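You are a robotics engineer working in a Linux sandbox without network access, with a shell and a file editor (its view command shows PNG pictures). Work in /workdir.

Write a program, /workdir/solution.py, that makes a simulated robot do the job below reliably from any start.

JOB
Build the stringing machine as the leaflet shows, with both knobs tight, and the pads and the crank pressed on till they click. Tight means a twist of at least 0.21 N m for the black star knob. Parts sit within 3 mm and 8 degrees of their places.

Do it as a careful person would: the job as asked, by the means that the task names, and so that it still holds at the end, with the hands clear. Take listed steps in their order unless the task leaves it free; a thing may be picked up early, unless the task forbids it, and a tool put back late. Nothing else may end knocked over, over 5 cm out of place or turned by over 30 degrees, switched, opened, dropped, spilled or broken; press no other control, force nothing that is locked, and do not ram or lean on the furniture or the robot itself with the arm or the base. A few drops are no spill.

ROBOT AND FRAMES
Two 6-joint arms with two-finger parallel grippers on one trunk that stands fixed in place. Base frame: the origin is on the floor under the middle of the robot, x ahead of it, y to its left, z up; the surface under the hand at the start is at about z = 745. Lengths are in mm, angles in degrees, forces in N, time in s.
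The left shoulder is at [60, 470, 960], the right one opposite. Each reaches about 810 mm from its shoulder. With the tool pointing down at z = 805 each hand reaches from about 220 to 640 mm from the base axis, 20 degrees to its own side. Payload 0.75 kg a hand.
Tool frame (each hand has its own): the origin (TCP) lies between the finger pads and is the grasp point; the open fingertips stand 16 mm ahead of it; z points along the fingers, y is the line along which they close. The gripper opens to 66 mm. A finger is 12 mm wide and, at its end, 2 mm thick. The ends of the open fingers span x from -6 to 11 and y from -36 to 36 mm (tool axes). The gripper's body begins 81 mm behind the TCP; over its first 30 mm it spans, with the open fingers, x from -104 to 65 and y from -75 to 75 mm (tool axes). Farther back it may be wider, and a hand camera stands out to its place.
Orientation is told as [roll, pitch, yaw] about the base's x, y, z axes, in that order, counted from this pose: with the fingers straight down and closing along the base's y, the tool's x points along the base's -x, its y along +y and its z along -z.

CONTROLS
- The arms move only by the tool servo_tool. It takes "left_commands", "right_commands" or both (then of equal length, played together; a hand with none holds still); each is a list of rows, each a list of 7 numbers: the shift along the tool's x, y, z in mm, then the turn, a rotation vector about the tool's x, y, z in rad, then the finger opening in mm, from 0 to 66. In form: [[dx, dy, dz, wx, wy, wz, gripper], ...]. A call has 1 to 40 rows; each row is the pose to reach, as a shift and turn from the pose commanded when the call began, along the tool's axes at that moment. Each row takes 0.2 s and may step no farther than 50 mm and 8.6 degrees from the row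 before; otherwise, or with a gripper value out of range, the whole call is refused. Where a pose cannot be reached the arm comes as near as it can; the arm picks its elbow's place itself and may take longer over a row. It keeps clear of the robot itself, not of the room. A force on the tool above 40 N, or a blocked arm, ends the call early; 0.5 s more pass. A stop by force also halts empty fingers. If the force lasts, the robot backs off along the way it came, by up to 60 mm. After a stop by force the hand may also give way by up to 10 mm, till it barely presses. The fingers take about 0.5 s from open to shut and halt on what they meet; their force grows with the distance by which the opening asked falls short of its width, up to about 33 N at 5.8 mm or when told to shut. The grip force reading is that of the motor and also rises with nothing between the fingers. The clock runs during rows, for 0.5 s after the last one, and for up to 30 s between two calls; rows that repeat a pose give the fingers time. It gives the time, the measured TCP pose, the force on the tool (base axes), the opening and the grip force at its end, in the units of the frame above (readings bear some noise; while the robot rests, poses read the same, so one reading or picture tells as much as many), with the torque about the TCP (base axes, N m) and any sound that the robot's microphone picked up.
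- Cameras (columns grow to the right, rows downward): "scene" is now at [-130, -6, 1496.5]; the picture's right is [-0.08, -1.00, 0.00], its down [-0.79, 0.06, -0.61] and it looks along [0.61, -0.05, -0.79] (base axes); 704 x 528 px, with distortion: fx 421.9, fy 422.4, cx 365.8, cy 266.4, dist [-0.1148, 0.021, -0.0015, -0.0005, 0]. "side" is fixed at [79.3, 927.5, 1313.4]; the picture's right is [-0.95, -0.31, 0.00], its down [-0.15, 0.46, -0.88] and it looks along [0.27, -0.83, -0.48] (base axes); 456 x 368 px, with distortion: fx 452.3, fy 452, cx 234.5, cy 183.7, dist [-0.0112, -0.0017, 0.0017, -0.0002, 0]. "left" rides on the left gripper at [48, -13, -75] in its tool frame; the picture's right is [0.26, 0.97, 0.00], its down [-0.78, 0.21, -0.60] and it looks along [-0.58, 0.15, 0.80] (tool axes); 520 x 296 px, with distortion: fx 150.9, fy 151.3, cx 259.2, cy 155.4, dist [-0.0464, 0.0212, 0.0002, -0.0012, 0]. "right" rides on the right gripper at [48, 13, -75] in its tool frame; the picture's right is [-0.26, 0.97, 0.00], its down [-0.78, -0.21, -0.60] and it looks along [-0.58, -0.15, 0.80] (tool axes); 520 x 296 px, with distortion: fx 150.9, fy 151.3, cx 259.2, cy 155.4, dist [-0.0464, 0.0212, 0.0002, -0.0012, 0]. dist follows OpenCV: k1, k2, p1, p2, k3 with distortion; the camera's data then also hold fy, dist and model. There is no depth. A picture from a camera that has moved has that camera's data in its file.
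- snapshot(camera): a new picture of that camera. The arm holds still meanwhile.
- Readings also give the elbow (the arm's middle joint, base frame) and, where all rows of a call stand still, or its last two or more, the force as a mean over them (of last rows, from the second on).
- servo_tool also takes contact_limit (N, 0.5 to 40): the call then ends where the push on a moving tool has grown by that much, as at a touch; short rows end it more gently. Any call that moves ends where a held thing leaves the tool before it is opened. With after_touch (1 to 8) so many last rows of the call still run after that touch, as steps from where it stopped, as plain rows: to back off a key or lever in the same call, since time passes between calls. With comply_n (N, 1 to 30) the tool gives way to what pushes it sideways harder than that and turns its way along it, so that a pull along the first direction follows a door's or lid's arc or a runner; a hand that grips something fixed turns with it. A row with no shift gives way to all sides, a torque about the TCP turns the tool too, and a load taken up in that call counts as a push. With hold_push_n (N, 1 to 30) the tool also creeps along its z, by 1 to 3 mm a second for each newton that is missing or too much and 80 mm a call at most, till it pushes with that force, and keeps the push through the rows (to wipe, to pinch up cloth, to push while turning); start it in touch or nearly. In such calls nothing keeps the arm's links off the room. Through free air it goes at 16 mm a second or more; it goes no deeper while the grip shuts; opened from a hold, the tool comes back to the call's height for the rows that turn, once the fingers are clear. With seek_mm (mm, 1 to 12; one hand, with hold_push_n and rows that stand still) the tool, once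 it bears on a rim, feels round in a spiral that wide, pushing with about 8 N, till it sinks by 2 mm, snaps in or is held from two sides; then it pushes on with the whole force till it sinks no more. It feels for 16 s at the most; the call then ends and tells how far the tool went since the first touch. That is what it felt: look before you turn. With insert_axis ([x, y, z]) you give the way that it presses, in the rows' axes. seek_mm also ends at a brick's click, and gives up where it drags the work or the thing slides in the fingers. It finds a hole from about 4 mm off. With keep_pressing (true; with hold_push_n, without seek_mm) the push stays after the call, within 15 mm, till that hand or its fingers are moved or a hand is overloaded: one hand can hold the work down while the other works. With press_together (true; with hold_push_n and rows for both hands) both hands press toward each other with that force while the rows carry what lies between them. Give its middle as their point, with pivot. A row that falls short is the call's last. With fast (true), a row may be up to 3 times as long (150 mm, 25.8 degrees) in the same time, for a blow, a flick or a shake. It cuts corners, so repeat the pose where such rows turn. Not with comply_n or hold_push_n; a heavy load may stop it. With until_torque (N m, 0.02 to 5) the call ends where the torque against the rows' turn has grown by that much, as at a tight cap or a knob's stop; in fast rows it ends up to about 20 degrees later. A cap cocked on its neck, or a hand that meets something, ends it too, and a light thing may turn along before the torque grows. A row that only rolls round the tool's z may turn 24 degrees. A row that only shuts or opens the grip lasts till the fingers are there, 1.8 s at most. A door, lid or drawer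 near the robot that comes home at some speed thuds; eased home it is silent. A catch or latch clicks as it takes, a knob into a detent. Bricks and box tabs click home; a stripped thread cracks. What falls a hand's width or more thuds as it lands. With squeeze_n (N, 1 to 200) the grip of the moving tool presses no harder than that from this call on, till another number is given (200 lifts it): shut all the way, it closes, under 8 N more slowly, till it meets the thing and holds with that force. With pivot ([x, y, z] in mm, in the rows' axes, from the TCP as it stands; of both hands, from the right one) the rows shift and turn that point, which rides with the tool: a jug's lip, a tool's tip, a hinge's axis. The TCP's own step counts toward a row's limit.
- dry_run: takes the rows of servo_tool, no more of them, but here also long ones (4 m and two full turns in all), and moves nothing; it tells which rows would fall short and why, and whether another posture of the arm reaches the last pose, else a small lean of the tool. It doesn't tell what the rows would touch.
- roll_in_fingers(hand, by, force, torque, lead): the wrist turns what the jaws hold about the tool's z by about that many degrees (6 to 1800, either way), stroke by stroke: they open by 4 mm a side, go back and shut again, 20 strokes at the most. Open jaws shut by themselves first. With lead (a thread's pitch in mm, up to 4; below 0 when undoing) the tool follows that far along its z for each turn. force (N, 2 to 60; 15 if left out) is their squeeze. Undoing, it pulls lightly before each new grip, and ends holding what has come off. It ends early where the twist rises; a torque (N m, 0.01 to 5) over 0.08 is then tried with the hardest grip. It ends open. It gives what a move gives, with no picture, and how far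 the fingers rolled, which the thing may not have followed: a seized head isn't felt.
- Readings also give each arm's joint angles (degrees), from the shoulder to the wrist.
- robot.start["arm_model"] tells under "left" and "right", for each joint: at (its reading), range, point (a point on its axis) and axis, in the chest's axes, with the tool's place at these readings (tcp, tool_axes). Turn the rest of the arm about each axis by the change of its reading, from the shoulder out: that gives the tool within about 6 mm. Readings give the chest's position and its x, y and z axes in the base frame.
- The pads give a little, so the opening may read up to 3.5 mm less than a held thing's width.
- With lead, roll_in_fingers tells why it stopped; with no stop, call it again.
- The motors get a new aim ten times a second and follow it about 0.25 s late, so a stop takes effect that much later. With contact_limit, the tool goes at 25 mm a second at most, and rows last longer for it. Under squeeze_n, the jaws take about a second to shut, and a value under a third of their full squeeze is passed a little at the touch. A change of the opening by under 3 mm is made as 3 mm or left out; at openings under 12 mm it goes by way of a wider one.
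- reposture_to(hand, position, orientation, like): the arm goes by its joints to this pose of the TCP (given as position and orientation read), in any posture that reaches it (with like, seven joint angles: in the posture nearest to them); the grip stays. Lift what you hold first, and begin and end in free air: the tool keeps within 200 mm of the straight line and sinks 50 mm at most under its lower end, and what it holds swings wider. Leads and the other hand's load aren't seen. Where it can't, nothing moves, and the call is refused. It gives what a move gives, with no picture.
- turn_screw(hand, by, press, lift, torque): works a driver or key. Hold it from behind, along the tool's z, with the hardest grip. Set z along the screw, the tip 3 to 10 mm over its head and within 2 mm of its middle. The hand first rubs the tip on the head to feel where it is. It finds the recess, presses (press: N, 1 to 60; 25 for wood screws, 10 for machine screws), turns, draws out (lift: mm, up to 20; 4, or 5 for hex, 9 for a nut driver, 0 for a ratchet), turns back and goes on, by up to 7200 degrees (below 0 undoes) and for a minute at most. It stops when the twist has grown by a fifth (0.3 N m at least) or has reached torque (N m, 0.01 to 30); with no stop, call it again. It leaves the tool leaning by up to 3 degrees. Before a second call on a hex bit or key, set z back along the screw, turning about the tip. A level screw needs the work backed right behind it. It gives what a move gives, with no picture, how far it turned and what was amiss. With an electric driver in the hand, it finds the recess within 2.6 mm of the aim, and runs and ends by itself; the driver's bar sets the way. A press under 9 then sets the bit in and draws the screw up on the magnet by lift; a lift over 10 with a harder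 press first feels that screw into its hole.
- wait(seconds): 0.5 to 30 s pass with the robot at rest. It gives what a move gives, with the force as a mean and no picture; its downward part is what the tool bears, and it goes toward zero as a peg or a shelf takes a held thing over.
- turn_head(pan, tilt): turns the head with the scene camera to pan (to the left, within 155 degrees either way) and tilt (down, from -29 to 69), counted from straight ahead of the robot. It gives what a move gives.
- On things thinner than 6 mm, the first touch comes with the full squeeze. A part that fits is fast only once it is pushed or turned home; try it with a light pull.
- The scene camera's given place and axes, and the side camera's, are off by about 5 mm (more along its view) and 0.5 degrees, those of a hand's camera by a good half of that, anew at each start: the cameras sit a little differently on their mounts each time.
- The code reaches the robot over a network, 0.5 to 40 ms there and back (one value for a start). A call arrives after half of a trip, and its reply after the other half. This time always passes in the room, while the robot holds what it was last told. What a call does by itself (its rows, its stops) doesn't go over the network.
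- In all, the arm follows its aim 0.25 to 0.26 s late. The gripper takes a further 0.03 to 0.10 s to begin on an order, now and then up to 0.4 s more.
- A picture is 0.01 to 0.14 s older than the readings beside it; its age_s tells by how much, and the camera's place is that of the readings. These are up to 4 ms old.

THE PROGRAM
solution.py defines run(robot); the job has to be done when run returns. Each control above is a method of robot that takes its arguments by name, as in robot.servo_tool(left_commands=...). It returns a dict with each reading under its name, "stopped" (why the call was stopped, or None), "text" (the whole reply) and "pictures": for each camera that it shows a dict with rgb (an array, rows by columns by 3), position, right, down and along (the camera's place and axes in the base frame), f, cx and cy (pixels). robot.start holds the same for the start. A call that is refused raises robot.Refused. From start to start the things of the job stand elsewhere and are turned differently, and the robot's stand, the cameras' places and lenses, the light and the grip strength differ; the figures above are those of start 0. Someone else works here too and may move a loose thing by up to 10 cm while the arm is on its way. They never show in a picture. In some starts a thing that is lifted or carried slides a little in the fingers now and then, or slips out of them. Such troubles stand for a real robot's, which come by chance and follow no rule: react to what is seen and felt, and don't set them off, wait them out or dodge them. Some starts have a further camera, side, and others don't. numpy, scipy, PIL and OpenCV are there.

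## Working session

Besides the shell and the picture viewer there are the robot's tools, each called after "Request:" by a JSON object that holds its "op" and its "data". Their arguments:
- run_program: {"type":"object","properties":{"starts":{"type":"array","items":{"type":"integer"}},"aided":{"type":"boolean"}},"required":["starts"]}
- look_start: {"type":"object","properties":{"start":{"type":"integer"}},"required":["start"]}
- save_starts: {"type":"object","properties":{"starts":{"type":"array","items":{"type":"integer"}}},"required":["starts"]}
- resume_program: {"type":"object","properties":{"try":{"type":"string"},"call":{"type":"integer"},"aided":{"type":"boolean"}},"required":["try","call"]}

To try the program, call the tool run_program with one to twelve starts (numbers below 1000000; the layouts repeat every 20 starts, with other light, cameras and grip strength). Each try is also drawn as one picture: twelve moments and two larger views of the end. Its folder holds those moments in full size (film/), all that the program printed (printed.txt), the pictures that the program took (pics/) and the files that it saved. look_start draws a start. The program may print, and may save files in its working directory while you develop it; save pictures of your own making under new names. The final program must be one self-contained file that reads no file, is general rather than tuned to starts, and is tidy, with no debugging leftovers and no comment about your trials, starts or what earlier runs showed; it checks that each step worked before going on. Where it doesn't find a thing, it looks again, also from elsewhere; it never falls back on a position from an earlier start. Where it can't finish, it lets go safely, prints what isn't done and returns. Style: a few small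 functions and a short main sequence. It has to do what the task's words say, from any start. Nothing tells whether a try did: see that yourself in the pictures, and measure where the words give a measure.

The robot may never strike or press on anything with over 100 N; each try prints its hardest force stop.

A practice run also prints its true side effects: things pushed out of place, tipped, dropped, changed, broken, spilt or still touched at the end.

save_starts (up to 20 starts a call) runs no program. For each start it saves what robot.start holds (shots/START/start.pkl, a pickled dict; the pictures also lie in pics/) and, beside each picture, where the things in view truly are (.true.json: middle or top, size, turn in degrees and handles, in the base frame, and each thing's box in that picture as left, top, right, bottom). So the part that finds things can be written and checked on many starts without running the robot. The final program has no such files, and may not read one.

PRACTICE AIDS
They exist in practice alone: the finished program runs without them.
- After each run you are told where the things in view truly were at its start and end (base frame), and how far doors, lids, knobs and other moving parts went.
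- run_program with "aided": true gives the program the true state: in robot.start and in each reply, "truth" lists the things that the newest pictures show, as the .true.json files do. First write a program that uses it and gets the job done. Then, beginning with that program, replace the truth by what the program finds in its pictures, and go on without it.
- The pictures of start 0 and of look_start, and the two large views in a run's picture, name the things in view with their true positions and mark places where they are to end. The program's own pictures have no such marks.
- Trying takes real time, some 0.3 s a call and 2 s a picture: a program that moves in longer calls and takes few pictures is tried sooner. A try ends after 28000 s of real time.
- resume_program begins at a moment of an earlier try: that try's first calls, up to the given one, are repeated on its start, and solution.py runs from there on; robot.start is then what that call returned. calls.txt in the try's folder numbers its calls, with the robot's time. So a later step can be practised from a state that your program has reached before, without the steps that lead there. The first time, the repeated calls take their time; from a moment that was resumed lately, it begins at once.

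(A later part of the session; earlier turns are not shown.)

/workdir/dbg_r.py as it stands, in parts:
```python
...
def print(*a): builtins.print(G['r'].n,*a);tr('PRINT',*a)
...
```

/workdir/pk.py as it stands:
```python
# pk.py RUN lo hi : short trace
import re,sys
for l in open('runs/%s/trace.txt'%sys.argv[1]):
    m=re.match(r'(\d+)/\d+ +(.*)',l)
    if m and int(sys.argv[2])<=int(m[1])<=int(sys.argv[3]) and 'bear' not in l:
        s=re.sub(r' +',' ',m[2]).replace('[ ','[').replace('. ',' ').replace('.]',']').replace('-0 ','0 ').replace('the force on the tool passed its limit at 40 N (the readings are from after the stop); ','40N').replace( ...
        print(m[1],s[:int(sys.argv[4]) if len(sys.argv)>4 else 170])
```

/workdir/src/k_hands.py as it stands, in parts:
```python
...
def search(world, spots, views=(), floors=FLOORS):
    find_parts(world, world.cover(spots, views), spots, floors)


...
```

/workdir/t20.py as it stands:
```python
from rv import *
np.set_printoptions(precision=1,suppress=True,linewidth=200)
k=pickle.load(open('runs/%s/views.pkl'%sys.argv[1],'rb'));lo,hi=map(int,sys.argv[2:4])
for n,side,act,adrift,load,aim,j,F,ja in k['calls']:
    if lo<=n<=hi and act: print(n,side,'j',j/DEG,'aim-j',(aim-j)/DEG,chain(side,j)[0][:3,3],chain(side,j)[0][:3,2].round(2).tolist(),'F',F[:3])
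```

Request:
{"op": "run_program", "data": {"starts": [91,92,93,94,95,96,97,98,99,100,101,103], "aided": true}}

```text
start 91: the program ran to its end; ended at 3634 s after 1437 calls; force stops 0; side effects: none; picture: runs/052_start91/film.png
truly, at the start (base frame, mm): white bearing ring middle [485.0, 331.0, 760.0], turned 151.0 degrees; turntable bar middle [381.0, 66.0, 786.0], turned -105.0 degrees; yellow lock pin middle [375.0, 353.0, 775.0], turned 135.0 degrees; black tower middle [448.0, 415.0, 776.0], turned -3.0 degrees; support fork middle [673.0, 414.0, 765.0], turned 120.0 degrees; black tower middle [490.0, -428.0, 776.0], turned 86.0 degrees; support fork middle [653.0, -375.0, 765.0], turned 64.0 degrees; toothed wheel middle [407.0, -308.0, 759.0], turned 84.0 degrees; green string drum middle [490.0, -289.0, 771.0], turned 86.0 degrees; black star knob middle [391.0, 274.0, 757.0], turned -92.0 degrees; red side pad middle [516.0, 426.0, 764.0], turned -162.0 degrees; red side pad middle [334.0, 443.0, 764.0], turned -30.0 degrees; black star knob middle [490.0, -360.0, 765.0], turned 86.0 degrees; red side pad middle [356.0, -421.0, 764.0], turned 86.0 degrees; red side pad middle [310.0, -280.0, 754.0], turned 83.0 degrees; winding crank middle [421.0, -390.0, 774.0], turned -94.0 degrees
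truly, at the end (base frame, mm): white bearing ring middle [536.0, 75.0, 785.0], turned -103.0 degrees; turntable bar middle [537.0, 75.0, 832.0], turned -90.0 degrees; yellow lock pin middle [537.0, 15.0, 804.0], turned -114.0 degrees; black tower middle [537.0, 225.0, 827.0], turned 0.0 degrees; support fork middle [537.0, 216.0, 861.0], turned -90.0 degrees; black tower middle [537.0, -76.0, 827.0], turned -180.0 degrees; support fork middle [537.0, -67.0, 861.0], turned 90.0 degrees; toothed wheel middle [537.0, -162.0, 829.0], turned -60.0 degrees; green string drum middle [536.0, -162.0, 851.0], turned 85.0 degrees; black star knob middle [536.0, 225.0, 871.0], turned -178.0 degrees; red side pad middle [467.0, 182.0, 870.0], turned 167.0 degrees; red side pad middle [607.0, 183.0, 870.0], turned -137.0 degrees; black star knob middle [537.0, -75.0, 871.0], turned 5.0 degrees; red side pad middle [467.0, -34.0, 870.0], turned 60.0 degrees; red side pad middle [607.0, -34.0, 871.0], turned -32.0 degrees; winding crank middle [536.0, -187.0, 889.0], turned -90.0 degrees
329 trying again: the tower is no longer where it was
1437 the stringing machine is built
calls 1437 robot 3634 s real 2533 s MB 462

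start 92: the program ran to its end; ended at 3174 s after 1096 calls; force stops 0; side effects: none; picture: runs/052_start92/film.png
truly, at the start (base frame, mm): white bearing ring middle [402.0, 203.0, 760.0], turned -149.0 degrees; turntable bar middle [314.0, -144.0, 786.0], turned -85.0 degrees; yellow lock pin middle [487.0, 234.0, 775.0], turned 81.0 degrees; black tower middle [398.0, 395.0, 772.0], turned -83.0 degrees; support fork middle [648.0, 294.0, 761.0], turned 61.0 degrees; black tower middle [446.0, -513.0, 776.0], turned 90.0 degrees; support fork middle [598.0, -522.0, 765.0], turned -25.0 degrees; toothed wheel middle [341.0, -374.0, 759.0], turned 90.0 degrees; green string drum middle [436.0, -374.0, 771.0], turned 90.0 degrees; black star knob middle [288.0, 192.0, 765.0], turned -78.0 degrees; red side pad middle [325.0, 252.0, 764.0], turned 121.0 degrees; red side pad middle [300.0, 344.0, 764.0], turned -127.0 degrees; black star knob middle [466.0, -447.0, 765.0], turned 60.0 degrees; red side pad middle [302.0, -566.0, 755.0], turned -140.0 degrees; red side pad middle [390.0, -323.0, 755.0], turned -82.0 degrees; winding crank middle [328.0, -468.0, 764.0], turned 35.0 degrees
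truly, at the end (base frame, mm): white bearing ring middle [487.0, -24.0, 785.0], turned -4.0 degrees; turntable bar middle [487.0, -24.0, 832.0], turned 90.0 degrees; yellow lock pin middle [486.0, -85.0, 804.0], turned 0.0 degrees; black tower middle [486.0, 126.0, 827.0], turned -179.0 degrees; support fork middle [486.0, 117.0, 861.0], turned -89.0 degrees; black tower middle [487.0, -174.0, 827.0], turned 0.0 degrees; support fork middle [487.0, -166.0, 861.0], turned 90.0 degrees; toothed wheel middle [486.0, -262.0, 829.0], turned 101.0 degrees; green string drum middle [486.0, -262.0, 851.0], turned 104.0 degrees; black star knob middle [486.0, 126.0, 871.0], turned 4.0 degrees; red side pad middle [416.0, 83.0, 870.0], turned -132.0 degrees; red side pad middle [556.0, 85.0, 870.0], turned 8.0 degrees; black star knob middle [488.0, -174.0, 871.0], turned 66.0 degrees; red side pad middle [417.0, -133.0, 870.0], turned 14.0 degrees; red side pad middle [557.0, -132.0, 870.0], turned 50.0 degrees; winding crank middle [486.0, -286.0, 889.0], turned -90.0 degrees
315 trying again: the fingers didn't get down to the fork
857 trying again: the pad is no longer where it was
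1096 the stringing machine is built
calls 1096 robot 3174 s real 2148 s MB 451

start 93: the program ran to its end; ended at 3142 s after 1276 calls; force stops 1, the hardest at 40 N; side effects: none; picture: runs/052_start93/film.png
truly, at the start (base frame, mm): white bearing ring middle [302.0, 381.0, 759.0], turned 6.0 degrees; turntable bar middle [239.0, -32.0, 786.0], turned 100.0 degrees; yellow lock pin middle [378.0, 340.0, 775.0], turned -11.0 degrees; black tower middle [207.0, 206.0, 772.0], turned 173.0 degrees; support fork middle [558.0, 262.0, 765.0], turned 110.0 degrees; black tower middle [394.0, -451.0, 776.0], turned 56.0 degrees; support fork middle [560.0, -502.0, 765.0], turned -99.0 degrees; toothed wheel middle [279.0, -381.0, 759.0], turned -54.0 degrees; green string drum middle [386.0, -374.0, 771.0], turned 90.0 degrees; black star knob middle [421.0, 286.0, 765.0], turned 64.0 degrees; red side pad middle [260.0, 255.0, 764.0], turned -45.0 degrees; red side pad middle [340.0, 315.0, 764.0], turned 10.0 degrees; black star knob middle [473.0, -387.0, 765.0], turned 161.0 degrees; red side pad middle [230.0, -561.0, 755.0], turned 148.0 degrees; red side pad middle [430.0, -313.0, 758.0], turned -90.0 degrees; winding crank middle [324.0, -479.0, 774.0], turned -90.0 degrees
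truly, at the end (base frame, mm): white bearing ring middle [436.0, -25.0, 785.0], turned -121.0 degrees; turntable bar middle [437.0, -24.0, 832.0], turned 90.0 degrees; yellow lock pin middle [437.0, -85.0, 804.0], turned 1.0 degrees; black tower middle [437.0, 125.0, 827.0], turned -90.0 degrees; support fork middle [437.0, 117.0, 861.0], turned -90.0 degrees; black tower middle [436.0, -174.0, 827.0], turned -1.0 degrees; support fork middle [436.0, -166.0, 861.0], turned 89.0 degrees; toothed wheel middle [436.0, -262.0, 829.0], turned -39.0 degrees; green string drum middle [436.0, -262.0, 851.0], turned 107.0 degrees; black star knob middle [437.0, 126.0, 871.0], turned 63.0 degrees; red side pad middle [367.0, 83.0, 870.0], turned 176.0 degrees; red side pad middle [507.0, 84.0, 870.0], turned 148.0 degrees; black star knob middle [436.0, -174.0, 871.0], turned 124.0 degrees; red side pad middle [366.0, -131.0, 870.0], turned 26.0 degrees; red side pad middle [506.0, -133.0, 870.0], turned -41.0 degrees; winding crank middle [436.0, -286.0, 889.0], turned -90.0 degrees
1276 the stringing machine is built
calls 1276 robot 3142 s real 2300 s MB 459

start 94: the program ran to its end; ended at 3327 s after 1300 calls; force stops 1, the hardest at 40 N; side effects: none; picture: runs/052_start94/film.png
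truly, at the start (base frame, mm): white bearing ring middle [469.0, 192.0, 760.0], turned 158.0 degrees; turntable bar middle [338.0, -109.0, 786.0], turned 100.0 degrees; yellow lock pin middle [396.0, 316.0, 775.0], turned -127.0 degrees; black tower middle [292.0, 325.0, 776.0], turned 90.0 degrees; support fork middle [626.0, 330.0, 764.0], turned -66.0 degrees; black tower middle [460.0, -561.0, 776.0], turned 33.0 degrees; support fork middle [601.0, -483.0, 765.0], turned -85.0 degrees; toothed wheel middle [333.0, -422.0, 759.0], turned 91.0 degrees; green string drum middle [428.0, -419.0, 771.0], turned 91.0 degrees; black star knob middle [465.0, 313.0, 765.0], turned -138.0 degrees; red side pad middle [407.0, 251.0, 764.0], turned -141.0 degrees; red side pad middle [302.0, 186.0, 764.0], turned 128.0 degrees; black star knob middle [449.0, -504.0, 765.0], turned -174.0 degrees; red side pad middle [394.0, -616.0, 755.0], turned -16.0 degrees; red side pad middle [279.0, -575.0, 764.0], turned 119.0 degrees; winding crank middle [337.0, -503.0, 764.0], turned -106.0 degrees
truly, at the end (base frame, mm): white bearing ring middle [487.0, -75.0, 785.0], turned 106.0 degrees; turntable bar middle [487.0, -74.0, 832.0], turned 90.0 degrees; yellow lock pin middle [487.0, -135.0, 804.0], turned 90.0 degrees; black tower middle [488.0, 76.0, 827.0], turned -180.0 degrees; support fork middle [488.0, 67.0, 861.0], turned -90.0 degrees; black tower middle [487.0, -225.0, 827.0], turned 89.0 degrees; support fork middle [487.0, -215.0, 861.0], turned 89.0 degrees; toothed wheel middle [486.0, -312.0, 829.0], turned 106.0 degrees; green string drum middle [486.0, -311.0, 851.0], turned 105.0 degrees; black star knob middle [488.0, 76.0, 871.0], turned -180.0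 degrees; red side pad middle [558.0, 34.0, 870.0], turned 88.0 degrees; red side pad middle [418.0, 33.0, 870.0], turned -164.0 degrees; black star knob middle [486.0, -224.0, 871.0], turned -175.0 degrees; red side pad middle [417.0, -181.0, 870.0], turned -28.0 degrees; red side pad middle [557.0, -183.0, 870.0], turned -94.0 degrees; winding crank middle [486.0, -337.0, 889.0], turned -91.0 degrees
99 trying again: the ring doesn't go down
471 trying again: the fork doesn't go on
1174 trying again: the fingers didn't get down to the crank
1300 the stringing machine is built
calls 1300 robot 3327 s real 2248 s MB 459

start 95: the program ran to its end; ended at 3037 s after 1213 calls; force stops 0; side effects: none; picture: runs/052_start95/film.png
truly, at the start (base frame, mm): white bearing ring middle [479.0, 376.0, 760.0], turned 138.0 degrees; turntable bar middle [330.0, 30.0, 786.0], turned -92.0 degrees; yellow lock pin middle [382.0, 450.0, 775.0], turned -72.0 degrees; black tower middle [447.0, 488.0, 776.0], turned 46.0 degrees; support fork middle [652.0, 408.0, 764.0], turned 91.0 degrees; black tower middle [469.0, -302.0, 776.0], turned -84.0 degrees; support fork middle [611.0, -250.0, 765.0], turned 66.0 degrees; toothed wheel middle [365.0, -236.0, 759.0], turned 90.0 degrees; green string drum middle [460.0, -236.0, 771.0], turned 90.0 degrees; black star knob middle [327.0, 452.0, 765.0], turned 154.0 degrees; red side pad middle [400.0, 400.0, 764.0], turned 0.0 degrees; red side pad middle [275.0, 520.0, 754.0], turned 94.0 degrees; black star knob middle [536.0, -373.0, 765.0], turned 14.0 degrees; red side pad middle [285.0, -370.0, 754.0], turned 84.0 degrees; red side pad middle [288.0, -268.0, 754.0], turned -86.0 degrees; winding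 crank middle [416.0, -373.0, 764.0], turned 70.0 degrees
truly, at the end (base frame, mm): white bearing ring middle [486.0, 125.0, 785.0], turned 106.0 degrees; turntable bar middle [486.0, 125.0, 832.0], turned -90.0 degrees; yellow lock pin middle [486.0, 65.0, 804.0], turned -58.0 degrees; black tower middle [487.0, 274.0, 827.0], turned 0.0 degrees; support fork middle [487.0, 265.0, 861.0], turned -91.0 degrees; black tower middle [486.0, -25.0, 827.0], turned 180.0 degrees; support fork middle [486.0, -17.0, 861.0], turned 90.0 degrees; toothed wheel middle [487.0, -112.0, 829.0], turned -27.0 degrees; green string drum middle [486.0, -112.0, 851.0], turned -14.0 degrees; black star knob middle [487.0, 275.0, 871.0], turned 124.0 degrees; red side pad middle [417.0, 233.0, 870.0], turned 44.0 degrees; red side pad middle [557.0, 231.0, 870.0], turned 159.0 degrees; black star knob middle [486.0, -25.0, 871.0], turned -55.0 degrees; red side pad middle [416.0, 17.0, 870.0], turned 75.0 degrees; red side pad middle [556.0, 16.0, 870.0], turned 90.0 degrees; winding crank middle [486.0, -137.0, 889.0], turned -89.0 degrees
1213 the stringing machine is built
calls 1213 robot 3037 s real 2233 s MB 456

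start 96: the program ran to its end; ended at 3165 s after 1241 calls; force stops 0; side effects: none; picture: runs/052_start96/film.png
truly, at the start (base frame, mm): white bearing ring middle [358.0, 191.0, 760.0], turned 46.0 degrees; turntable bar middle [246.0, -67.0, 786.0], turned -94.0 degrees; yellow lock pin middle [238.0, 234.0, 775.0], turned -86.0 degrees; black tower middle [247.0, 289.0, 776.0], turned 20.0 degrees; support fork middle [524.0, 262.0, 765.0], turned 118.0 degrees; black tower middle [417.0, -509.0, 776.0], turned 88.0 degrees; support fork middle [557.0, -522.0, 765.0], turned -50.0 degrees; toothed wheel middle [316.0, -367.0, 759.0], turned 88.0 degrees; green string drum middle [411.0, -370.0, 771.0], turned 88.0 degrees; black star knob middle [367.0, 265.0, 765.0], turned -112.0 degrees; red side pad middle [472.0, 404.0, 755.0], turned -111.0 degrees; red side pad middle [335.0, 334.0, 764.0], turned -75.0 degrees; black star knob middle [414.0, -441.0, 765.0], turned 88.0 degrees; red side pad middle [353.0, -311.0, 754.0], turned 178.0 degrees; red side pad middle [261.0, -564.0, 754.0], turned -7.0 degrees; winding crank middle [330.0, -485.0, 764.0], turned 84.0 degrees
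truly, at the end (base frame, mm): white bearing ring middle [437.0, -24.0, 785.0], turned -118.0 degrees; turntable bar middle [437.0, -24.0, 832.0], turned -90.0 degrees; yellow lock pin middle [437.0, -85.0, 804.0], turned 105.0 degrees; black tower middle [437.0, 125.0, 827.0], turned 90.0 degrees; support fork middle [437.0, 117.0, 861.0], turned -90.0 degrees; black tower middle [436.0, -174.0, 827.0], turned 0.0 degrees; support fork middle [436.0, -165.0, 861.0], turned 90.0 degrees; toothed wheel middle [436.0, -261.0, 829.0], turned 95.0 degrees; green string drum middle [436.0, -262.0, 851.0], turned 98.0 degrees; black star knob middle [436.0, 126.0, 871.0], turned 4.0 degrees; red side pad middle [507.0, 83.0, 870.0], turned 3.0 degrees; red side pad middle [367.0, 83.0, 870.0], turned 32.0 degrees; black star knob middle [437.0, -174.0, 871.0], turned 65.0 degrees; red side pad middle [507.0, -132.0, 870.0], turned 120.0 degrees; red side pad middle [367.0, -132.0, 870.0], turned -86.0 degrees; winding crank middle [436.0, -286.0, 889.0], turned -90.0 degrees
186 trying again: the tower is no longer where it was
326 trying again: the fork slipped out of the right hand
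941 trying again: the pad doesn't go on
1241 the stringing machine is built
calls 1241 robot 3165 s real 2275 s MB 429

start 97: the program ran to its end; ended at 3506 s after 1269 calls; force stops 0; side effects: none; picture: runs/052_start97/film.png
truly, at the start (base frame, mm): white bearing ring middle [474.0, 244.0, 760.0], turned 74.0 degrees; turntable bar middle [327.0, -81.0, 786.0], turned -83.0 degrees; yellow lock pin middle [403.0, 275.0, 775.0], turned 178.0 degrees; black tower middle [418.0, 447.0, 772.0], turned 73.0 degrees; support fork middle [646.0, 380.0, 761.0], turned -119.0 degrees; black tower middle [453.0, -487.0, 776.0], turned 87.0 degrees; support fork middle [611.0, -453.0, 765.0], turned 65.0 degrees; toothed wheel middle [341.0, -347.0, 759.0], turned 12.0 degrees; green string drum middle [445.0, -342.0, 771.0], turned 83.0 degrees; black star knob middle [299.0, 284.0, 765.0], turned -173.0 degrees; red side pad middle [324.0, 434.0, 755.0], turned 23.0 degrees; red side pad middle [272.0, 434.0, 754.0], turned -139.0 degrees; black star knob middle [470.0, -415.0, 765.0], turned 14.0 degrees; red side pad middle [353.0, -525.0, 754.0], turned -175.0 degrees; red side pad middle [261.0, -340.0, 754.0], turned 89.0 degrees; winding crank middle [371.0, -439.0, 774.0], turned -97.0 degrees
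truly, at the end (base frame, mm): white bearing ring middle [486.0, 25.0, 785.0], turned 95.0 degrees; turntable bar middle [486.0, 25.0, 832.0], turned -90.0 degrees; yellow lock pin middle [486.0, -34.0, 804.0], turned -30.0 degrees; black tower middle [488.0, 175.0, 827.0], turned -90.0 degrees; support fork middle [488.0, 166.0, 861.0], turned -90.0 degrees; black tower middle [486.0, -124.0, 827.0], turned 0.0 degrees; support fork middle [486.0, -116.0, 861.0], turned 90.0 degrees; toothed wheel middle [486.0, -212.0, 829.0], turned 14.0 degrees; green string drum middle [486.0, -211.0, 851.0], turned 102.0 degrees; black star knob middle [487.0, 175.0, 871.0], turned -176.0 degrees; red side pad middle [417.0, 133.0, 870.0], turned -165.0 degrees; red side pad middle [557.0, 132.0, 870.0], turned -3.0 degrees; black star knob middle [485.0, -125.0, 871.0], turned -116.0 degrees; red side pad middle [416.0, -82.0, 870.0], turned -33.0 degrees; red side pad middle [556.0, -83.0, 870.0], turned 77.0 degrees; winding crank middle [486.0, -236.0, 889.0], turned -90.0 degrees
645 trying again: the knob is no longer where it was
1195 trying again: the crank slipped out of the right hand
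1269 the stringing machine is built
calls 1269 robot 3506 s real 2322 s MB 492

start 98: the program ran to its end; ended at 2929 s after 1018 calls; force stops 0; side effects: none; picture: runs/052_start98/film.png
truly, at the start (base frame, mm): white bearing ring middle [463.0, 257.0, 760.0], turned 92.0 degrees; turntable bar middle [347.0, -5.0, 786.0], turned 78.0 degrees; yellow lock pin middle [487.0, 315.0, 775.0], turned -158.0 degrees; black tower middle [290.0, 237.0, 773.0], turned -43.0 degrees; support fork middle [661.0, 390.0, 761.0], turned -137.0 degrees; black tower middle [440.0, -474.0, 776.0], turned 169.0 degrees; support fork middle [541.0, -445.0, 765.0], turned -9.0 degrees; toothed wheel middle [338.0, -365.0, 759.0], turned 174.0 degrees; green string drum middle [414.0, -348.0, 771.0], turned 96.0 degrees; black star knob middle [475.0, 376.0, 765.0], turned -21.0 degrees; red side pad middle [402.0, 369.0, 764.0], turned -73.0 degrees; red side pad middle [365.0, 297.0, 764.0], turned 160.0 degrees; black star knob middle [430.0, -398.0, 765.0], turned 177.0 degrees; red side pad middle [305.0, -502.0, 764.0], turned 96.0 degrees; red side pad middle [273.0, -295.0, 755.0], turned -26.0 degrees; winding crank middle [364.0, -459.0, 774.0], turned -84.0 degrees
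truly, at the end (base frame, mm): white bearing ring middle [487.0, 25.0, 785.0], turned 26.0 degrees; turntable bar middle [487.0, 26.0, 832.0], turned 89.0 degrees; yellow lock pin middle [485.0, -35.0, 804.0], turned 121.0 degrees; black tower middle [489.0, 176.0, 827.0], turned 91.0 degrees; support fork middle [489.0, 167.0, 861.0], turned -91.0 degrees; black tower middle [485.0, -124.0, 827.0], turned 89.0 degrees; support fork middle [485.0, -116.0, 861.0], turned 89.0 degrees; toothed wheel middle [486.0, -212.0, 829.0], turned -174.0 degrees; green string drum middle [486.0, -211.0, 851.0], turned 113.0 degrees; black star knob middle [489.0, 176.0, 871.0], turned -59.0 degrees; red side pad middle [558.0, 132.0, 870.0], turned -173.0 degrees; red side pad middle [418.0, 135.0, 870.0], turned -146.0 degrees; black star knob middle [485.0, -124.0, 871.0], turned -58.0 degrees; red side pad middle [415.0, -81.0, 870.0], turned 37.0 degrees; red side pad middle [555.0, -84.0, 870.0], turned -96.0 degrees; winding crank middle [486.0, -236.0, 889.0], turned -90.0 degrees
1018 the stringing machine is built
calls 1018 robot 2929 s real 1981 s MB 451

start 99: the program ran to its end; ended at 2540 s after 984 calls; force stops 0; side effects: none; picture: runs/052_start99/film.png
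truly, at the start (base frame, mm): white bearing ring middle [378.0, 214.0, 760.0], turned 141.0 degrees; turntable bar middle [247.0, -133.0, 786.0], turned -92.0 degrees; yellow lock pin middle [257.0, 353.0, 775.0], turned 169.0 degrees; black tower middle [409.0, 352.0, 776.0], turned 93.0 degrees; support fork middle [532.0, 358.0, 765.0], turned 39.0 degrees; black tower middle [477.0, -496.0, 776.0], turned 99.0 degrees; support fork middle [552.0, -385.0, 765.0], turned 69.0 degrees; toothed wheel middle [291.0, -374.0, 759.0], turned 90.0 degrees; green string drum middle [386.0, -374.0, 771.0], turned 90.0 degrees; black star knob middle [266.0, 185.0, 765.0], turned 135.0 degrees; red side pad middle [219.0, 308.0, 754.0], turned 89.0 degrees; red side pad middle [308.0, 246.0, 764.0], turned 45.0 degrees; black star knob middle [398.0, -526.0, 765.0], turned -119.0 degrees; red side pad middle [295.0, -566.0, 755.0], turned 75.0 degrees; red side pad middle [259.0, -429.0, 764.0], turned -108.0 degrees; winding crank middle [361.0, -463.0, 764.0], turned -62.0 degrees
truly, at the end (base frame, mm): white bearing ring middle [437.0, -24.0, 785.0], turned -82.0 degrees; turntable bar middle [437.0, -24.0, 832.0], turned -90.0 degrees; yellow lock pin middle [437.0, -85.0, 804.0], turned -59.0 degrees; black tower middle [437.0, 125.0, 827.0], turned 90.0 degrees; support fork middle [437.0, 117.0, 861.0], turned -90.0 degrees; black tower middle [437.0, -174.0, 827.0], turned 0.0 degrees; support fork middle [437.0, -165.0, 861.0], turned 90.0 degrees; toothed wheel middle [436.0, -262.0, 829.0], turned 103.0 degrees; green string drum middle [436.0, -262.0, 851.0], turned 97.0 degrees; black star knob middle [437.0, 126.0, 871.0], turned -116.0 degrees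; red side pad middle [507.0, 83.0, 870.0], turned -149.0 degrees; red side pad middle [367.0, 84.0, 870.0], turned -152.0 degrees; black star knob middle [436.0, -174.0, 871.0], turned -58.0 degrees; red side pad middle [367.0, -132.0, 870.0], turned 35.0 degrees; red side pad middle [507.0, -133.0, 870.0], turned 170.0 degrees; winding crank middle [436.0, -286.0, 889.0], turned -90.0 degrees
984 the stringing machine is built
calls 984 robot 2540 s real 1821 s MB 427

start 100: the program ran to its end; ended at 2814 s after 1074 calls; force stops 0; side effects: none; picture: runs/052_start100/film.png
truly, at the start (base frame, mm): white bearing ring middle [398.0, 371.0, 760.0], turned -71.0 degrees; turntable bar middle [269.0, -31.0, 786.0], turned 95.0 degrees; yellow lock pin middle [268.0, 383.0, 775.0], turned 95.0 degrees; black tower middle [405.0, 284.0, 776.0], turned 18.0 degrees; support fork middle [558.0, 400.0, 765.0], turned 74.0 degrees; black tower middle [396.0, -413.0, 776.0], turned 90.0 degrees; support fork middle [564.0, -386.0, 765.0], turned -140.0 degrees; toothed wheel middle [276.0, -266.0, 759.0], turned 161.0 degrees; green string drum middle [386.0, -274.0, 771.0], turned 90.0 degrees; black star knob middle [230.0, 297.0, 759.0], turned 100.0 degrees; red side pad middle [303.0, 334.0, 764.0], turned 141.0 degrees; red side pad middle [357.0, 455.0, 764.0], turned 106.0 degrees; black star knob middle [391.0, -345.0, 765.0], turned 90.0 degrees; red side pad middle [383.0, -464.0, 755.0], turned -12.0 degrees; red side pad middle [264.0, -373.0, 764.0], turned -9.0 degrees; winding crank middle [324.0, -379.0, 774.0], turned -90.0 degrees
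truly, at the end (base frame, mm): white bearing ring middle [437.0, 75.0, 785.0], turned -101.0 degrees; turntable bar middle [436.0, 76.0, 832.0], turned 90.0 degrees; yellow lock pin middle [435.0, 15.0, 804.0], turned -152.0 degrees; black tower middle [437.0, 225.0, 827.0], turned 89.0 degrees; support fork middle [437.0, 217.0, 861.0], turned -91.0 degrees; black tower middle [436.0, -74.0, 827.0], turned 0.0 degrees; support fork middle [436.0, -66.0, 861.0], turned 90.0 degrees; toothed wheel middle [436.0, -162.0, 829.0], turned 157.0 degrees; green string drum middle [436.0, -162.0, 851.0], turned 107.0 degrees; black star knob middle [437.0, 226.0, 871.0], turned 132.0 degrees; red side pad middle [367.0, 184.0, 870.0], turned 149.0 degrees; red side pad middle [507.0, 183.0, 870.0], turned 134.0 degrees; black star knob middle [436.0, -74.0, 871.0], turned 123.0 degrees; red side pad middle [366.0, -32.0, 870.0], turned -26.0 degrees; red side pad middle [506.0, -33.0, 870.0], turned -119.0 degrees; winding crank middle [437.0, -186.0, 889.0], turned -89.0 degrees
242 trying again: the fork slipped out of the left hand
280 trying again: the fork slipped out of the left hand
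379 trying again: the knob is no longer where it was
1074 the stringing machine is built
calls 1074 robot 2814 s real 1958 s MB 429

start 101: the program ran to its end; ended at 3240 s after 1220 calls; force stops 0; side effects: none; picture: runs/052_start101/film.png
truly, at the start (base frame, mm): white bearing ring middle [271.0, 392.0, 758.0], turned -53.0 degrees; turntable bar middle [339.0, 0.0, 786.0], turned 106.0 degrees; yellow lock pin middle [313.0, 297.0, 775.0], turned 96.0 degrees; black tower middle [435.0, 438.0, 773.0], turned 83.0 degrees; support fork middle [638.0, 313.0, 763.0], turned -84.0 degrees; black tower middle [421.0, -475.0, 776.0], turned -59.0 degrees; support fork middle [597.0, -343.0, 765.0], turned -100.0 degrees; toothed wheel middle [320.0, -325.0, 759.0], turned 44.0 degrees; green string drum middle [435.0, -320.0, 771.0], turned 89.0 degrees; black star knob middle [464.0, 329.0, 765.0], turned 161.0 degrees; red side pad middle [370.0, 296.0, 764.0], turned -42.0 degrees; red side pad middle [309.0, 216.0, 755.0], turned 140.0 degrees; black star knob middle [451.0, -393.0, 765.0], turned 89.0 degrees; red side pad middle [278.0, -507.0, 754.0], turned -39.0 degrees; red side pad middle [311.0, -422.0, 764.0], turned -17.0 degrees; winding crank middle [370.0, -424.0, 774.0], turned -91.0 degrees
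truly, at the end (base frame, mm): white bearing ring middle [486.0, 25.0, 785.0], turned 56.0 degrees; turntable bar middle [487.0, 25.0, 832.0], turned 90.0 degrees; yellow lock pin middle [486.0, -35.0, 804.0], turned -76.0 degrees; black tower middle [487.0, 175.0, 827.0], turned 180.0 degrees; support fork middle [487.0, 166.0, 861.0], turned -88.0 degrees; black tower middle [485.0, -124.0, 827.0], turned 179.0 degrees; support fork middle [486.0, -115.0, 861.0], turned 89.0 degrees; toothed wheel middle [486.0, -211.0, 829.0], turned 45.0 degrees; green string drum middle [486.0, -211.0, 851.0], turned 92.0 degrees; black star knob middle [487.0, 175.0, 871.0], turned 123.0 degrees; red side pad middle [558.0, 135.0, 870.0], turned -133.0 degrees; red side pad middle [418.0, 131.0, 870.0], turned -71.0 degrees; black star knob middle [486.0, -125.0, 871.0], turned -56.0 degrees; red side pad middle [416.0, -81.0, 870.0], turned -144.0 degrees; red side pad middle [556.0, -83.0, 870.0], turned 110.0 degrees; winding crank middle [486.0, -236.0, 889.0], turned -90.0 degrees
865 trying again: the pad doesn't go on
1220 the stringing machine is built
calls 1220 robot 3240 s real 2254 s MB 482

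start 103: the program ran to its end; ended at 2859 s after 1110 calls; force stops 0; side effects: none; picture: runs/052_start103/film.png
truly, at the start (base frame, mm): white bearing ring middle [425.0, 370.0, 760.0], turned 93.0 degrees; turntable bar middle [320.0, 58.0, 786.0], turned -111.0 degrees; yellow lock pin middle [340.0, 396.0, 775.0], turned 66.0 degrees; black tower middle [391.0, 434.0, 776.0], turned 115.0 degrees; support fork middle [570.0, 453.0, 765.0], turned 15.0 degrees; black tower middle [446.0, -363.0, 776.0], turned 90.0 degrees; support fork middle [610.0, -361.0, 765.0], turned -131.0 degrees; toothed wheel middle [340.0, -252.0, 759.0], turned 41.0 degrees; green string drum middle [436.0, -224.0, 771.0], turned 90.0 degrees; black star knob middle [280.0, 476.0, 765.0], turned 12.0 degrees; red side pad middle [281.0, 354.0, 764.0], turned -11.0 degrees; red side pad middle [324.0, 467.0, 764.0], turned -7.0 degrees; black star knob middle [441.0, -295.0, 765.0], turned 90.0 degrees; red side pad middle [313.0, -335.0, 764.0], turned -158.0 degrees; red side pad middle [397.0, -413.0, 755.0], turned 85.0 degrees; winding crank middle [526.0, -230.0, 764.0], turned 25.0 degrees
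truly, at the end (base frame, mm): white bearing ring middle [486.0, 125.0, 785.0], turned 83.0 degrees; turntable bar middle [487.0, 125.0, 832.0], turned -90.0 degrees; yellow lock pin middle [487.0, 65.0, 804.0], turned 107.0 degrees; black tower middle [487.0, 275.0, 827.0], turned 90.0 degrees; support fork middle [487.0, 266.0, 861.0], turned -91.0 degrees; black tower middle [485.0, -25.0, 827.0], turned 0.0 degrees; support fork middle [486.0, -16.0, 861.0], turned 89.0 degrees; toothed wheel middle [487.0, -111.0, 829.0], turned -66.0 degrees; green string drum middle [486.0, -112.0, 851.0], turned -128.0 degrees; black star knob middle [488.0, 275.0, 871.0], turned -59.0 degrees; red side pad middle [417.0, 233.0, 870.0], turned 48.0 degrees; red side pad middle [557.0, 232.0, 870.0], turned -39.0 degrees; black star knob middle [486.0, -25.0, 871.0], turned 4.0 degrees; red side pad middle [556.0, 17.0, 870.0], turned -10.0 degrees; red side pad middle [416.0, 18.0, 870.0], turned -89.0 degrees; winding crank middle [486.0, -136.0, 889.0], turned -90.0 degrees
1110 the stringing machine is built
calls 1110 robot 2859 s real 2143 s MB 456
```

```bash
cd /workdir; python3 pk.py 052_start98 985 1020 200 | grep -v "every row"; echo; awk '/===== pad/{f=1} /===== wheel/{f=0} f' runs/052_start91/trace.txt | grep -v "every row" | sed -E 's/ +/ /g' | cut -c1-150 | grep -v "peck" | head -70; python3 t36.py | grep -v "^  "
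```

```text
992 straightened
999 gauge bar -0.1 [-0.9 0.2 0 0 0 0.6] m 0.78 T[-3 -0.3 0.3] y91 t0
1012 straightened
1012 ===== pin
1016 gauge pin -1.1 [-0.2 -0.3 0 0 0 -0.1] m 0.68 T[-4.7 -0.6 0.6] y121 t0
1018 PRINT the stringing machine is built

983/2517 ===== pad
987/2524 gauge fork 1.2 [-0.2 0.1 0. -0. -0. -0.1] m 0.63 T[-1.7 -5.4 0.3] y88 t0
997/2560 bear left 18.0 F[-3.6 4.5 21.5]
1003/2579 take pad right True merit 0.69 lean 20 open 36 gap 16.6 [ 358.2 -414. 764. ]
1009/2601 feel moved [-0.4 0.4 -0.3]/0 T[-1.2 -4.8 0.4] y52 t1 bar -0.4 lean 20 set [-0.8 -1.2] end [1. 1.] lv 13 -0.1
1025/2624 lower True [ 0.2 2.2 1.8 0.4 -0.4 -0.1] F[-2.4 -3.1 5. ]
1031/2634 bear right 3 F[ 1.7 1.9 25.5]
1032/2636 bear right 3 F[-3.3 -3.9 26. ]
1033/2638 > heard: snap
1033/2638 bear right 3 F[-2.9 -1. 28.7]
1034/2639 press False F[-0.5 -2.8 7.1]
1044/2667 gauge pad 0.3 [ 0.4 0.4 0. -0. 0. -0.1] m 0.61 T[-1.9 -4.7 1.1] y59 t0
1044/2667 ===== pad
1048/2677 gauge fork 0.7 [-0.1 0.1 0. -0. -0. -0.3] m 0.59 T[-1.3 -5.7 0.2] y89 t0
1056/2702 inspect pad 0.78 False [ 311.8 -272.7 754.3] [-1. 0.1 -0. ] T[-5.5 -3.3 -0.3] y83 t90
1071/2723 take pad right True merit 0.69 lean 5 open 36 gap 16.6 [ 311.3 -272. 753.2]
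1078/2738 put moved [0. 0.6 0.3]/0 T[-5.9 -3.6 0.1] y149 t88 bar 0.1 [ 373. -369.3 762.9] [-0.5 -0.9 0. ]
1085/2763 inspect pad 0.62 False [ 366.5 -377.4 761.8] [-0.5 -0.8 -0.1] T[-6.2 -4.7 1.2] y149 t90
1095/2789 bear left 18.0 F[ 8.5 -6.6 25.1]
1103/2813 take pad right True merit 0.65 lean 47 open 36 gap 16.6 [ 366.9 -378.5 761.6]
1111/2838 feel moved [-0.1 0.1 -0.2]/0 T[-2.2 -5.5 0.9] y-29 t7 bar -0.8 lean 49 set [-0.9 0.1] end [-0.1 1.9] lv 13 -1.0
1122/2856 lower True [ 2.9 1.1 4.6 0.3 -0.3 0. ] F[11.5 5. -1.4]
1132/2873 bear right 3 F[13.8 8.9 25. ]
1133/2875 bear right 3 F[19.2 9.6 27.6]
1134/2877 bear right 3 F[-10. -6.1 30.4]
1135/2878 press True F[-1. 1.3 -1.8]
1145/2908 gauge pad 2.0 [ 0.6 -1. 0. 0. 0. 0.1] m 0.69 T[-2.5 -6.6 2. ] y-29 t0
1154/2943 bear left 18.0 F[ 5.4 -5.5 25.6]
1169/2977 bear right 3 F[-5.8 -7.2 27.5]
1170/2978 bear right 3 F[ 4.1 2.4 32.4]
1171/2980 bear right 3 F[-11. -11.9 32.4]
1172/2982 bear right 3 F[ 3.3 -0.3 38.7]
1173/2983 press True F[-4.3 -3.6 5.1]
1182/3009 gauge pad 1.8 [ 0.4 -0.6 0. 0. 0. 0.1] m 0.69 T[-2. -6.2 2. ] y-32 t0
1182/3009 ===== pad
1188/3036 gauge fork -0.3 [ 0.2 0. -0. -0. -0. 0.2] m 0.61 T[ 1.4 -5.9 0.3] y-90 t0
1195/3067 bear right 18.0 F[-7.8 -9.4 23.2]
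1204/3091 take pad left True merit 0.73 lean 19 open 36 gap 16.6 [327.3 451.2 764. ]
1213/3117 feel moved [ 0.2 -0.3 0.1]/0 T[ 0.8 -7. -0.9] y-137 t0 bar -0.8 lean 19 set [-1.1 -0.8] end [ 1.2 -2.3] lv 13 1.2
1231/3142 lower True [ 0.2 -2.2 3.5 -0.1 -0.1 -0.1] F[-0.8 0.3 5.8]
1235/3150 > heard: snap
1235/3150 bear left 3 F[ 9.5 -3.9 19. ]
1236/3151 press False F[-6.6 4. 3.9]
1246/3180 gauge pad 0.7 [ 0.1 -0. 0. 0. -0. -0.1] m 0.65 T[ 0.6 -6. 1.1] y-138 t0
1246/3180 ===== pad
1250/3188 gauge fork 0.3 [-0. 0.2 0. -0. -0. -0.1] m 0.61 T[ 2.3 -5.5 0.3] y-91 t0
1257/3219 bear right 18.0 F[ 0.2 -1.6 23.9]
1265/3234 take pad left True merit 0.70 lean 0 open 36 gap 16.6 [510. 436. 764.]
1270/3244 feel moved [ 0.3 -0.2 0.2]/0 T[ 0.5 -4.6 0.6] y167 t0 bar -1.9 lean 0 set [0.2 0.3] end [0.9 0.5] lv 13 -0.1
1282/3261 lower True [-0.1 -2.5 2.6 -0.5 -0.4 0.1] F[ 2.4 -3.6 8.1]
1286/3268 > heard: snap
1286/3268 bear left 3 F[-0.7 -0.2 19.9]
1287/3270 press False F[ 3. -3.1 7.2]
1297/3296 gauge pad 0.5 [ 0.5 0.1 0. 0. -0. 0. ] m 0.65 T[-0.9 -4.6 1.1] y165 t0
ring first 32/54 set<.5 19/28 by n ['21/22', '1/2', '0/1', '0/1', '1/1']
bar first 35/68 set<.5 16/27 by n ['23/33', '0/10', '0/10', '1/10', '4/9']
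pin first 37/51 set<.5 14/15 by n ['12/14', '0/2', '1/2', '0/1', '0/1']
tower first 101/102 set<.5 38/39 by n ['2/2', '1/1', '0/0', '0/0', '0/0']
fork first 98/102 set<.5 47/49 by n ['1/3', '0/2', '1/2', '0/1', '0/1']
knob first 73/100 set<.5 37/48 by n ['11/27', '9/16', '0/7', '1/7', '0/5']
pad first 123/202 set<.5 60/86 by n ['41/78', '21/38', '4/17', '1/13', '2/12']
wheel first 49/51 set<.5 22/22 by n ['4/4', '3/3', '0/0', '0/0', '0/0']
drum first 49/49 set<.5 22/22 by n ['3/3', '2/2', '0/0', '0/0', '0/0']
crank first 37/48 set<.5 17/22 by n ['4/11', '5/7', '0/2', '0/2', '1/2']
```

```bash
cd /workdir && cat > t38.py <<'E'
import re,glob,collections,numpy as np
F=collections.defaultdict(list);Hh=collections.defaultdict(list)
for r in sorted(glob.glob('runs/03[5-9]_*')+glob.glob('runs/04[0-9]_*')+glob.glob('runs/05[1-9]_*')):
    kind=None;snap=False;L=open(r+'/trace.txt').readlines()
    for i,l in enumerate(L):
        m=re.search(r'===== (\w+)',l)
        if m: kind=m[1];snap=False;hist=[]
        if kind not in('pad','crank'): continue
        if re.search('heard:.*(snap|click)',l):
            snap=True;m=re.search(r'bear \w+ 3 F\[(.*?)\]',L[i+1])
            if m: F[kind].append(float(m[1].split()[2]))
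            else: print('   snap elsewhere',r,l.strip(),'|',L[i+1].strip()[:80])
        m=re.search(r' press (\w+)',l)
        if m: hist.append(m[1][0]+(re.search(r'F\[(.*?)\]',L[i-1]) or [0,''])[1])
        m=re.search(r'gauge (pad|crank) (\S+) \[(.*?)\] m \S+ T\[(.*?)\] y\S+ t(\d+)',l)
        if m:
            h=float(m[3].split()[2])+float(m[4].split()[2])
            if snap: Hh[kind].append((float(m[2]),h))
            if not snap or len(hist)>1: print(r[5:],l.split()[0],kind,'snap' if snap else 'NO',m[2],'true %.1f'%h,'t',m[5],hist[-1:])
for k in F: print(k,len(F[k]),np.percentile(F[k],[0,10,50,90,100]),np.percentile(Hh[k],[0,5,50,95,100],axis=0).T)
E
python3 t38.py; python3 t20.py 052_start91 1122 1136 | cut -c1-200;  python3 t20.py 052_start91 1158 1175 | cut -c1-200
```

```text
1122 -1 j [ 30.5  57.1  44.9  42.5  48.1 -66.3] aim-j [ 0.4 -2.3  0.3  0.5 -0.3 -0.5] [599.3 -35.3 874.6] [0.21, 0.71, -0.68] F [11.5  5.  -1.4]
1123 -1 j [ 30.5  56.9  45.5  42.5  48.1 -66.5] aim-j [ 0.4 -1.5  0.   0.2 -0.1 -0.2] [598.2 -36.2 873.9] [0.21, 0.7, -0.68] F [ 0.8 -1.2  0.2]
1124 -1 j [ 30.5  56.8  45.9  42.6  47.7 -66.8] aim-j [ 0.4 -0.9  0.  -0.2  0.4  0. ] [598.3 -36.6 872.9] [0.21, 0.7, -0.68] F [1.1 0.6 3.4]
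1125 -1 j [ 30.5  56.5  46.5  43.   47.5 -67.4] aim-j [ 0.4 -0.1 -0.3 -1.   0.7  0.7] [597.5 -37.  872.4] [0.21, 0.71, -0.68] F [15.4  8.   5.5]
1126 -1 j [ 30.4  56.6  46.7  43.2  47.5 -67.5] aim-j [ 0.5  0.4 -0.1 -1.4  0.9  0.8] [597.6 -37.8 871.4] [0.21, 0.71, -0.68] F [14.4  6.1  9. ]
1127 -1 j [ 30.4  56.6  46.4  42.4  47.9 -67.2] aim-j [ 0.5  0.9  0.4 -1.   0.5  0.4] [597.1 -38.8 870.5] [0.2, 0.7, -0.68] F [-2.3 -1.4 11.8]
1128 -1 j [ 30.4  56.9  46.   42.2  48.1 -66.5] aim-j [ 0.5  1.2  1.2 -1.   0.5 -0.3] [597.9 -39.1 869.5] [0.2, 0.7, -0.69] F [-8.6 -6.2 16. ]
1129 -1 j [ 30.3  57.   46.   42.4  48.  -66.7] aim-j [ 0.6  1.6  1.5 -1.5  0.7 -0. ] [598.3 -39.2 869. ] [0.2, 0.7, -0.69] F [-4.5 -3.8 17.1]
1130 -1 j [ 30.3  57.   46.2  42.5  47.6 -66.8] aim-j [ 0.6  2.1  1.7 -1.9  1.2 -0. ] [599.1 -39.4 868.4] [0.21, 0.7, -0.68] F [12.4  5.8 20.3]
1131 -1 j [ 30.3  57.   46.2  42.5  47.5 -66.7] aim-j [ 0.6  2.7  2.  -2.2  1.4 -0.1] [599.4 -39.8 867.9] [0.21, 0.7, -0.68] F [ 7.9  3.4 22.6]
1132 -1 j [ 30.2  56.9  46.7  42.9  47.1 -67.3] aim-j [ 0.7  3.3  1.8 -3.   2.   0.6] [599.7 -40.1 866.9] [0.21, 0.7, -0.68] F [13.8  8.9 25. ]
1133 -1 j [ 30.2  57.   46.6  42.9  47.1 -67.1] aim-j [ 0.7  3.8  2.2 -3.3  2.1  0.3] [599.9 -40.4 866.6] [0.21, 0.7, -0.68] F [19.2  9.6 27.6]
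1134 -1 j [ 30.2  56.9  46.7  42.8  47.2 -66.9] aim-j [ 0.7  4.3  2.5 -3.5  2.1  0.2] [599.7 -40.6 866.5] [0.21, 0.7, -0.68] F [-10.   -6.1  30.4]
1135 -1 j [ 30.5  56.4  46.5  43.2  47.6 -67.2] aim-j [ 0.1 -1.4 -1.1 -0.3 -0.1  0.5] [597.2 -37.  873.7] [0.21, 0.71, -0.68] F [-1.   1.3 -1.8]
1136 -1 j [ 30.5  56.4  46.5  43.1  47.6 -67.2] aim-j [ 0.  -1.4 -1.1 -0.2 -0.1  0.5] [597.2 -36.9 874. ] [0.21, 0.71, -0.68] F [ 1.2  0.7 -0.5]
1158 -1 j [  39.9   49.3   52.9   -3.7   36.2 -103.1] aim-j [ 0.3 -0.7 -0.1 -0.1 -0.3  0.4] [595.7 -31.3 897.9] [0.53, 0.4, -0.75] F [-1.8 -2.   2.8]
1159 -1 j [  40.    48.9   53.8   -3.9   35.7 -103.4] aim-j [ 0.3 -0.7 -0.  -0.  -0.2  0.4] [594.3 -31.6 897.5] [0.53, 0.4, -0.75] F [3.1 2.2 3.4]
1160 -1 j [  40.1   49.3   54.3   -4.2   34.2 -103.1] aim-j [ 0.2 -0.6  0.1  0.3  0.   0.1] [595.1 -30.6 891.7] [0.54, 0.4, -0.74] F [7.3 5.4 5.6]
1161 -1 j [  40.    49.3   54.9   -4.1   33.4 -103.1] aim-j [ 0.3 -0.  -0.1  0.2  1.1  0.1] [595.3 -30.8 889.7] [0.54, 0.4, -0.74] F [7.7 5.  8.1]
1162 -1 j [  40.    49.3   55.    -4.    33.4 -103. ] aim-j [0.3 0.6 0.1 0.1 1.2 0. ] [594.8 -31.1 889.2] [0.54, 0.4, -0.74] F [ 6.1  3.9 10. ]
1163 -1 j [  39.8   49.3   55.    -3.3   33.6 -103.4] aim-j [ 0.5  1.1  0.5 -0.5  1.3  0.4] [594.7 -32.1 888.3] [0.54, 0.4, -0.74] F [ 0.   0.2 12.2]
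1164 -1 j [  39.8   49.3   55.1   -3.7   33.7 -103.2] aim-j [ 0.5  1.6  0.7 -0.2  1.4  0.2] [594.8 -33.  887.6] [0.54, 0.4, -0.74] F [ 5.5  4.5 15.3]
1165 -1 j [  39.8   49.2   55.2   -3.6   33.6 -103.3] aim-j [ 0.5  2.2  0.9 -0.2  1.8  0.3] [594.8 -33.4 887.4] [0.54, 0.4, -0.74] F [-8.  -8.7 16.7]
1166 -1 j [  39.7   49.3   55.1   -3.5   33.8 -103.4] aim-j [ 0.6  2.6  1.4 -0.3  1.9  0.4] [595.2 -33.8 886.9] [0.53, 0.4, -0.74] F [ 0.7 -2.9 20.4]
1167 -1 j [  39.8   49.3   55.2   -3.9   33.7 -103. ] aim-j [ 0.6  3.2  1.7  0.1  2.2 -0. ] [595.5 -34.3 886.4] [0.54, 0.4, -0.74] F [ 0.7 -0.4 23.1]
1168 -1 j [  39.7   49.4   55.1   -3.6   33.7 -103.2] aim-j [ 0.7  3.7  2.1 -0.1  2.5  0.2] [595.9 -34.7 885.9] [0.54, 0.4, -0.74] F [-9.9 -9.8 23.3]
1169 -1 j [  39.6   49.4   55.1   -3.6   33.8 -103.2] aim-j [ 0.7  4.2  2.5 -0.1  2.6  0.2] [596.1 -35.1 885.6] [0.54, 0.4, -0.75] F [-5.8 -7.2 27.5]
1170 -1 j [  39.6   49.4   55.2   -3.7   33.7 -103. ] aim-j [0.7 4.7 2.7 0.  3.  0. ] [596.1 -35.5 885.2] [0.54, 0.4, -0.75] F [ 4.1  2.4 32.4]
1171 -1 j [  39.6   49.4   55.2   -3.5   33.5 -103.2] aim-j [ 0.8  5.2  3.  -0.2  3.4  0.2] [596.5 -35.6 884.8] [0.54, 0.4, -0.74] F [-11.  -11.9  32.4]
1172 -1 j [  39.5   49.5   55.2   -3.7   33.6 -103.2] aim-j [ 0.8  5.7  3.4 -0.   3.6  0.2] [596.7 -36.1 884.4] [0.54, 0.4, -0.75] F [ 3.3 -0.3 38.7]
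1173 -1 j [  39.8   49.4   54.8   -3.6   33.2 -103. ] aim-j [ 0.  -0.5  0.1 -0.1  0.2  0.3] [596.3 -31.4 889.3] [0.54, 0.41, -0.74] F [-4.3 -3.6  5.1]
1174 -1 j [  39.9   44.3   58.2   -3.7   35.  -102.7] aim-j [ 0.3 -2.3 -0.3  0.   0.1  0.2] [586.5 -38.8 920.9] [0.54, 0.41, -0.74] F [15.8 12.  -1.1]
1175 1 j [ 41.8  47.4  62.6 -14.9  53.8 144.4] aim-j [ 0.2 -2.3 -0.7  0.2 -0.1 -0.3] [535.4 100.3 829.3] [0.35, -0.04, -0.93] F [ 1.6 -0.9 -5.5]Traceback (most recent call last):
  File "/workdir/t38.py", line 4, in <module>
    kind=None;snap=False;L=open(r+'/trace.txt').readlines()
                           ~~~~^^^^^^^^^^^^^^^^
FileNotFoundError: [Errno 2] No such file or directory: 'runs/037_start56/trace.txt'
```

```bash
cd /workdir && sed -i "s/glob.glob('runs\/03\[5-9\]_\*')+//; s/L=open(r+'\/trace.txt').readlines()/L=open(r+'\/trace.txt').readlines() if glob.glob(r+'\/trace.txt') else []/" t38.py && python3 t38.py
```

```text
   snap elsewhere runs/042_start45 752/1972    > heard: snap | 752/1972  press True F[6.2 2.8 9.5]
   snap elsewhere runs/048_start65 1153/2902    > heard: snap | 1158/2912 gauge crank 0.5 [ 0.3 -0.4  0.  -0.   0.  -0.4] m 0.65 T[-3.6  2.4 -0.
048_start65 1177/2951 crank snap 1.3 true -0.7 t 0 ['F-2.4 -2.8 37.9']
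048_start65 1195/2986 crank snap 1.6 true -0.7 t 0 ['F 2.1 -1.2 36.7']
048_start65 1214/3024 crank snap 1.5 true -0.7 t 0 ['F 0.8 -0.7 40. ']
048_start65 1233/3061 crank snap 1.6 true -0.7 t 0 ['F-0.9 -1.2 37.9']
048_start65 1251/3097 crank snap 1.7 true -0.7 t 0 ['F-5.7 -1.2 35. ']
048_start65 1271/3136 crank snap 1.4 true -0.7 t 0 ['F-3.4 -3.1 36.2']
048_start65 1291/3175 crank snap 1.4 true -0.7 t 0 ['F-1.4 -1.6 38.7']
048_start65 1310/3212 crank snap 1.2 true -0.7 t 0 ['F 0.5 -0.6 38.1']
048_start65 1328/3248 crank snap 1.4 true -0.7 t 0 ['F-0.2  0.1 35.8']
048_start65 1350/3290 crank snap 1.7 true -0.7 t 0 ['F']
048_start65 1370/3328 crank snap 1.3 true -0.7 t 0 ['F-1.7 -1.8 35.5']
048_start65 1389/3366 crank snap 1.3 true -0.7 t 0 ['F 1.3 -1.2 36.7']
051_start83 809/2081 pad NO 1.4 true 2.1 t 0 ['T 2.7  4.9 31.7']
051_start83 834/2142 pad snap 0.2 true 1.1 t 0 ['F-5.3 -5.9 20.1']
051_start88 728/1900 pad NO 1.7 true 2.0 t 0 ['T-4.8 -7.4 31.7']
051_start88 752/1975 pad snap 0.7 true 1.1 t 0 ['F-5.4 -7.7 13.4']
052_start91 1145/2908 pad NO 2.0 true 2.0 t 0 ['T-10.   -6.1  30.4']
052_start91 1182/3009 pad NO 1.8 true 2.0 t 0 ['T 3.3 -0.3 38.7']
052_start93 1146/2798 pad NO 1.9 true 2.1 t 0 ['T-2.3  2.6 31. ']
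052_start93 1171/2877 pad snap 1.4 true 1.0 t 0 ['F-0.7  1.9 17.6']
052_start97 962/2721 pad NO 2.2 true 2.0 t 0 ['T-4.5 -0.8 31.1']
052_start97 990/2805 pad snap 1.4 true 1.1 t 0 ['F 7.8  5.1 16.1']
pad 194 [11.3  13.93 16.1  18.78 29.8 ] [[-0.9 -0.1  0.8  1.5  2. ]
 [ 1.   1.   1.1  1.1  1.2]]
crank 47 [19.2  20.22 22.8  25.54 26.  ] [[-0.8   -0.505  0.45   1.6    1.7  ]
 [-0.7   -0.7    0.3    0.5    0.5  ]]
```

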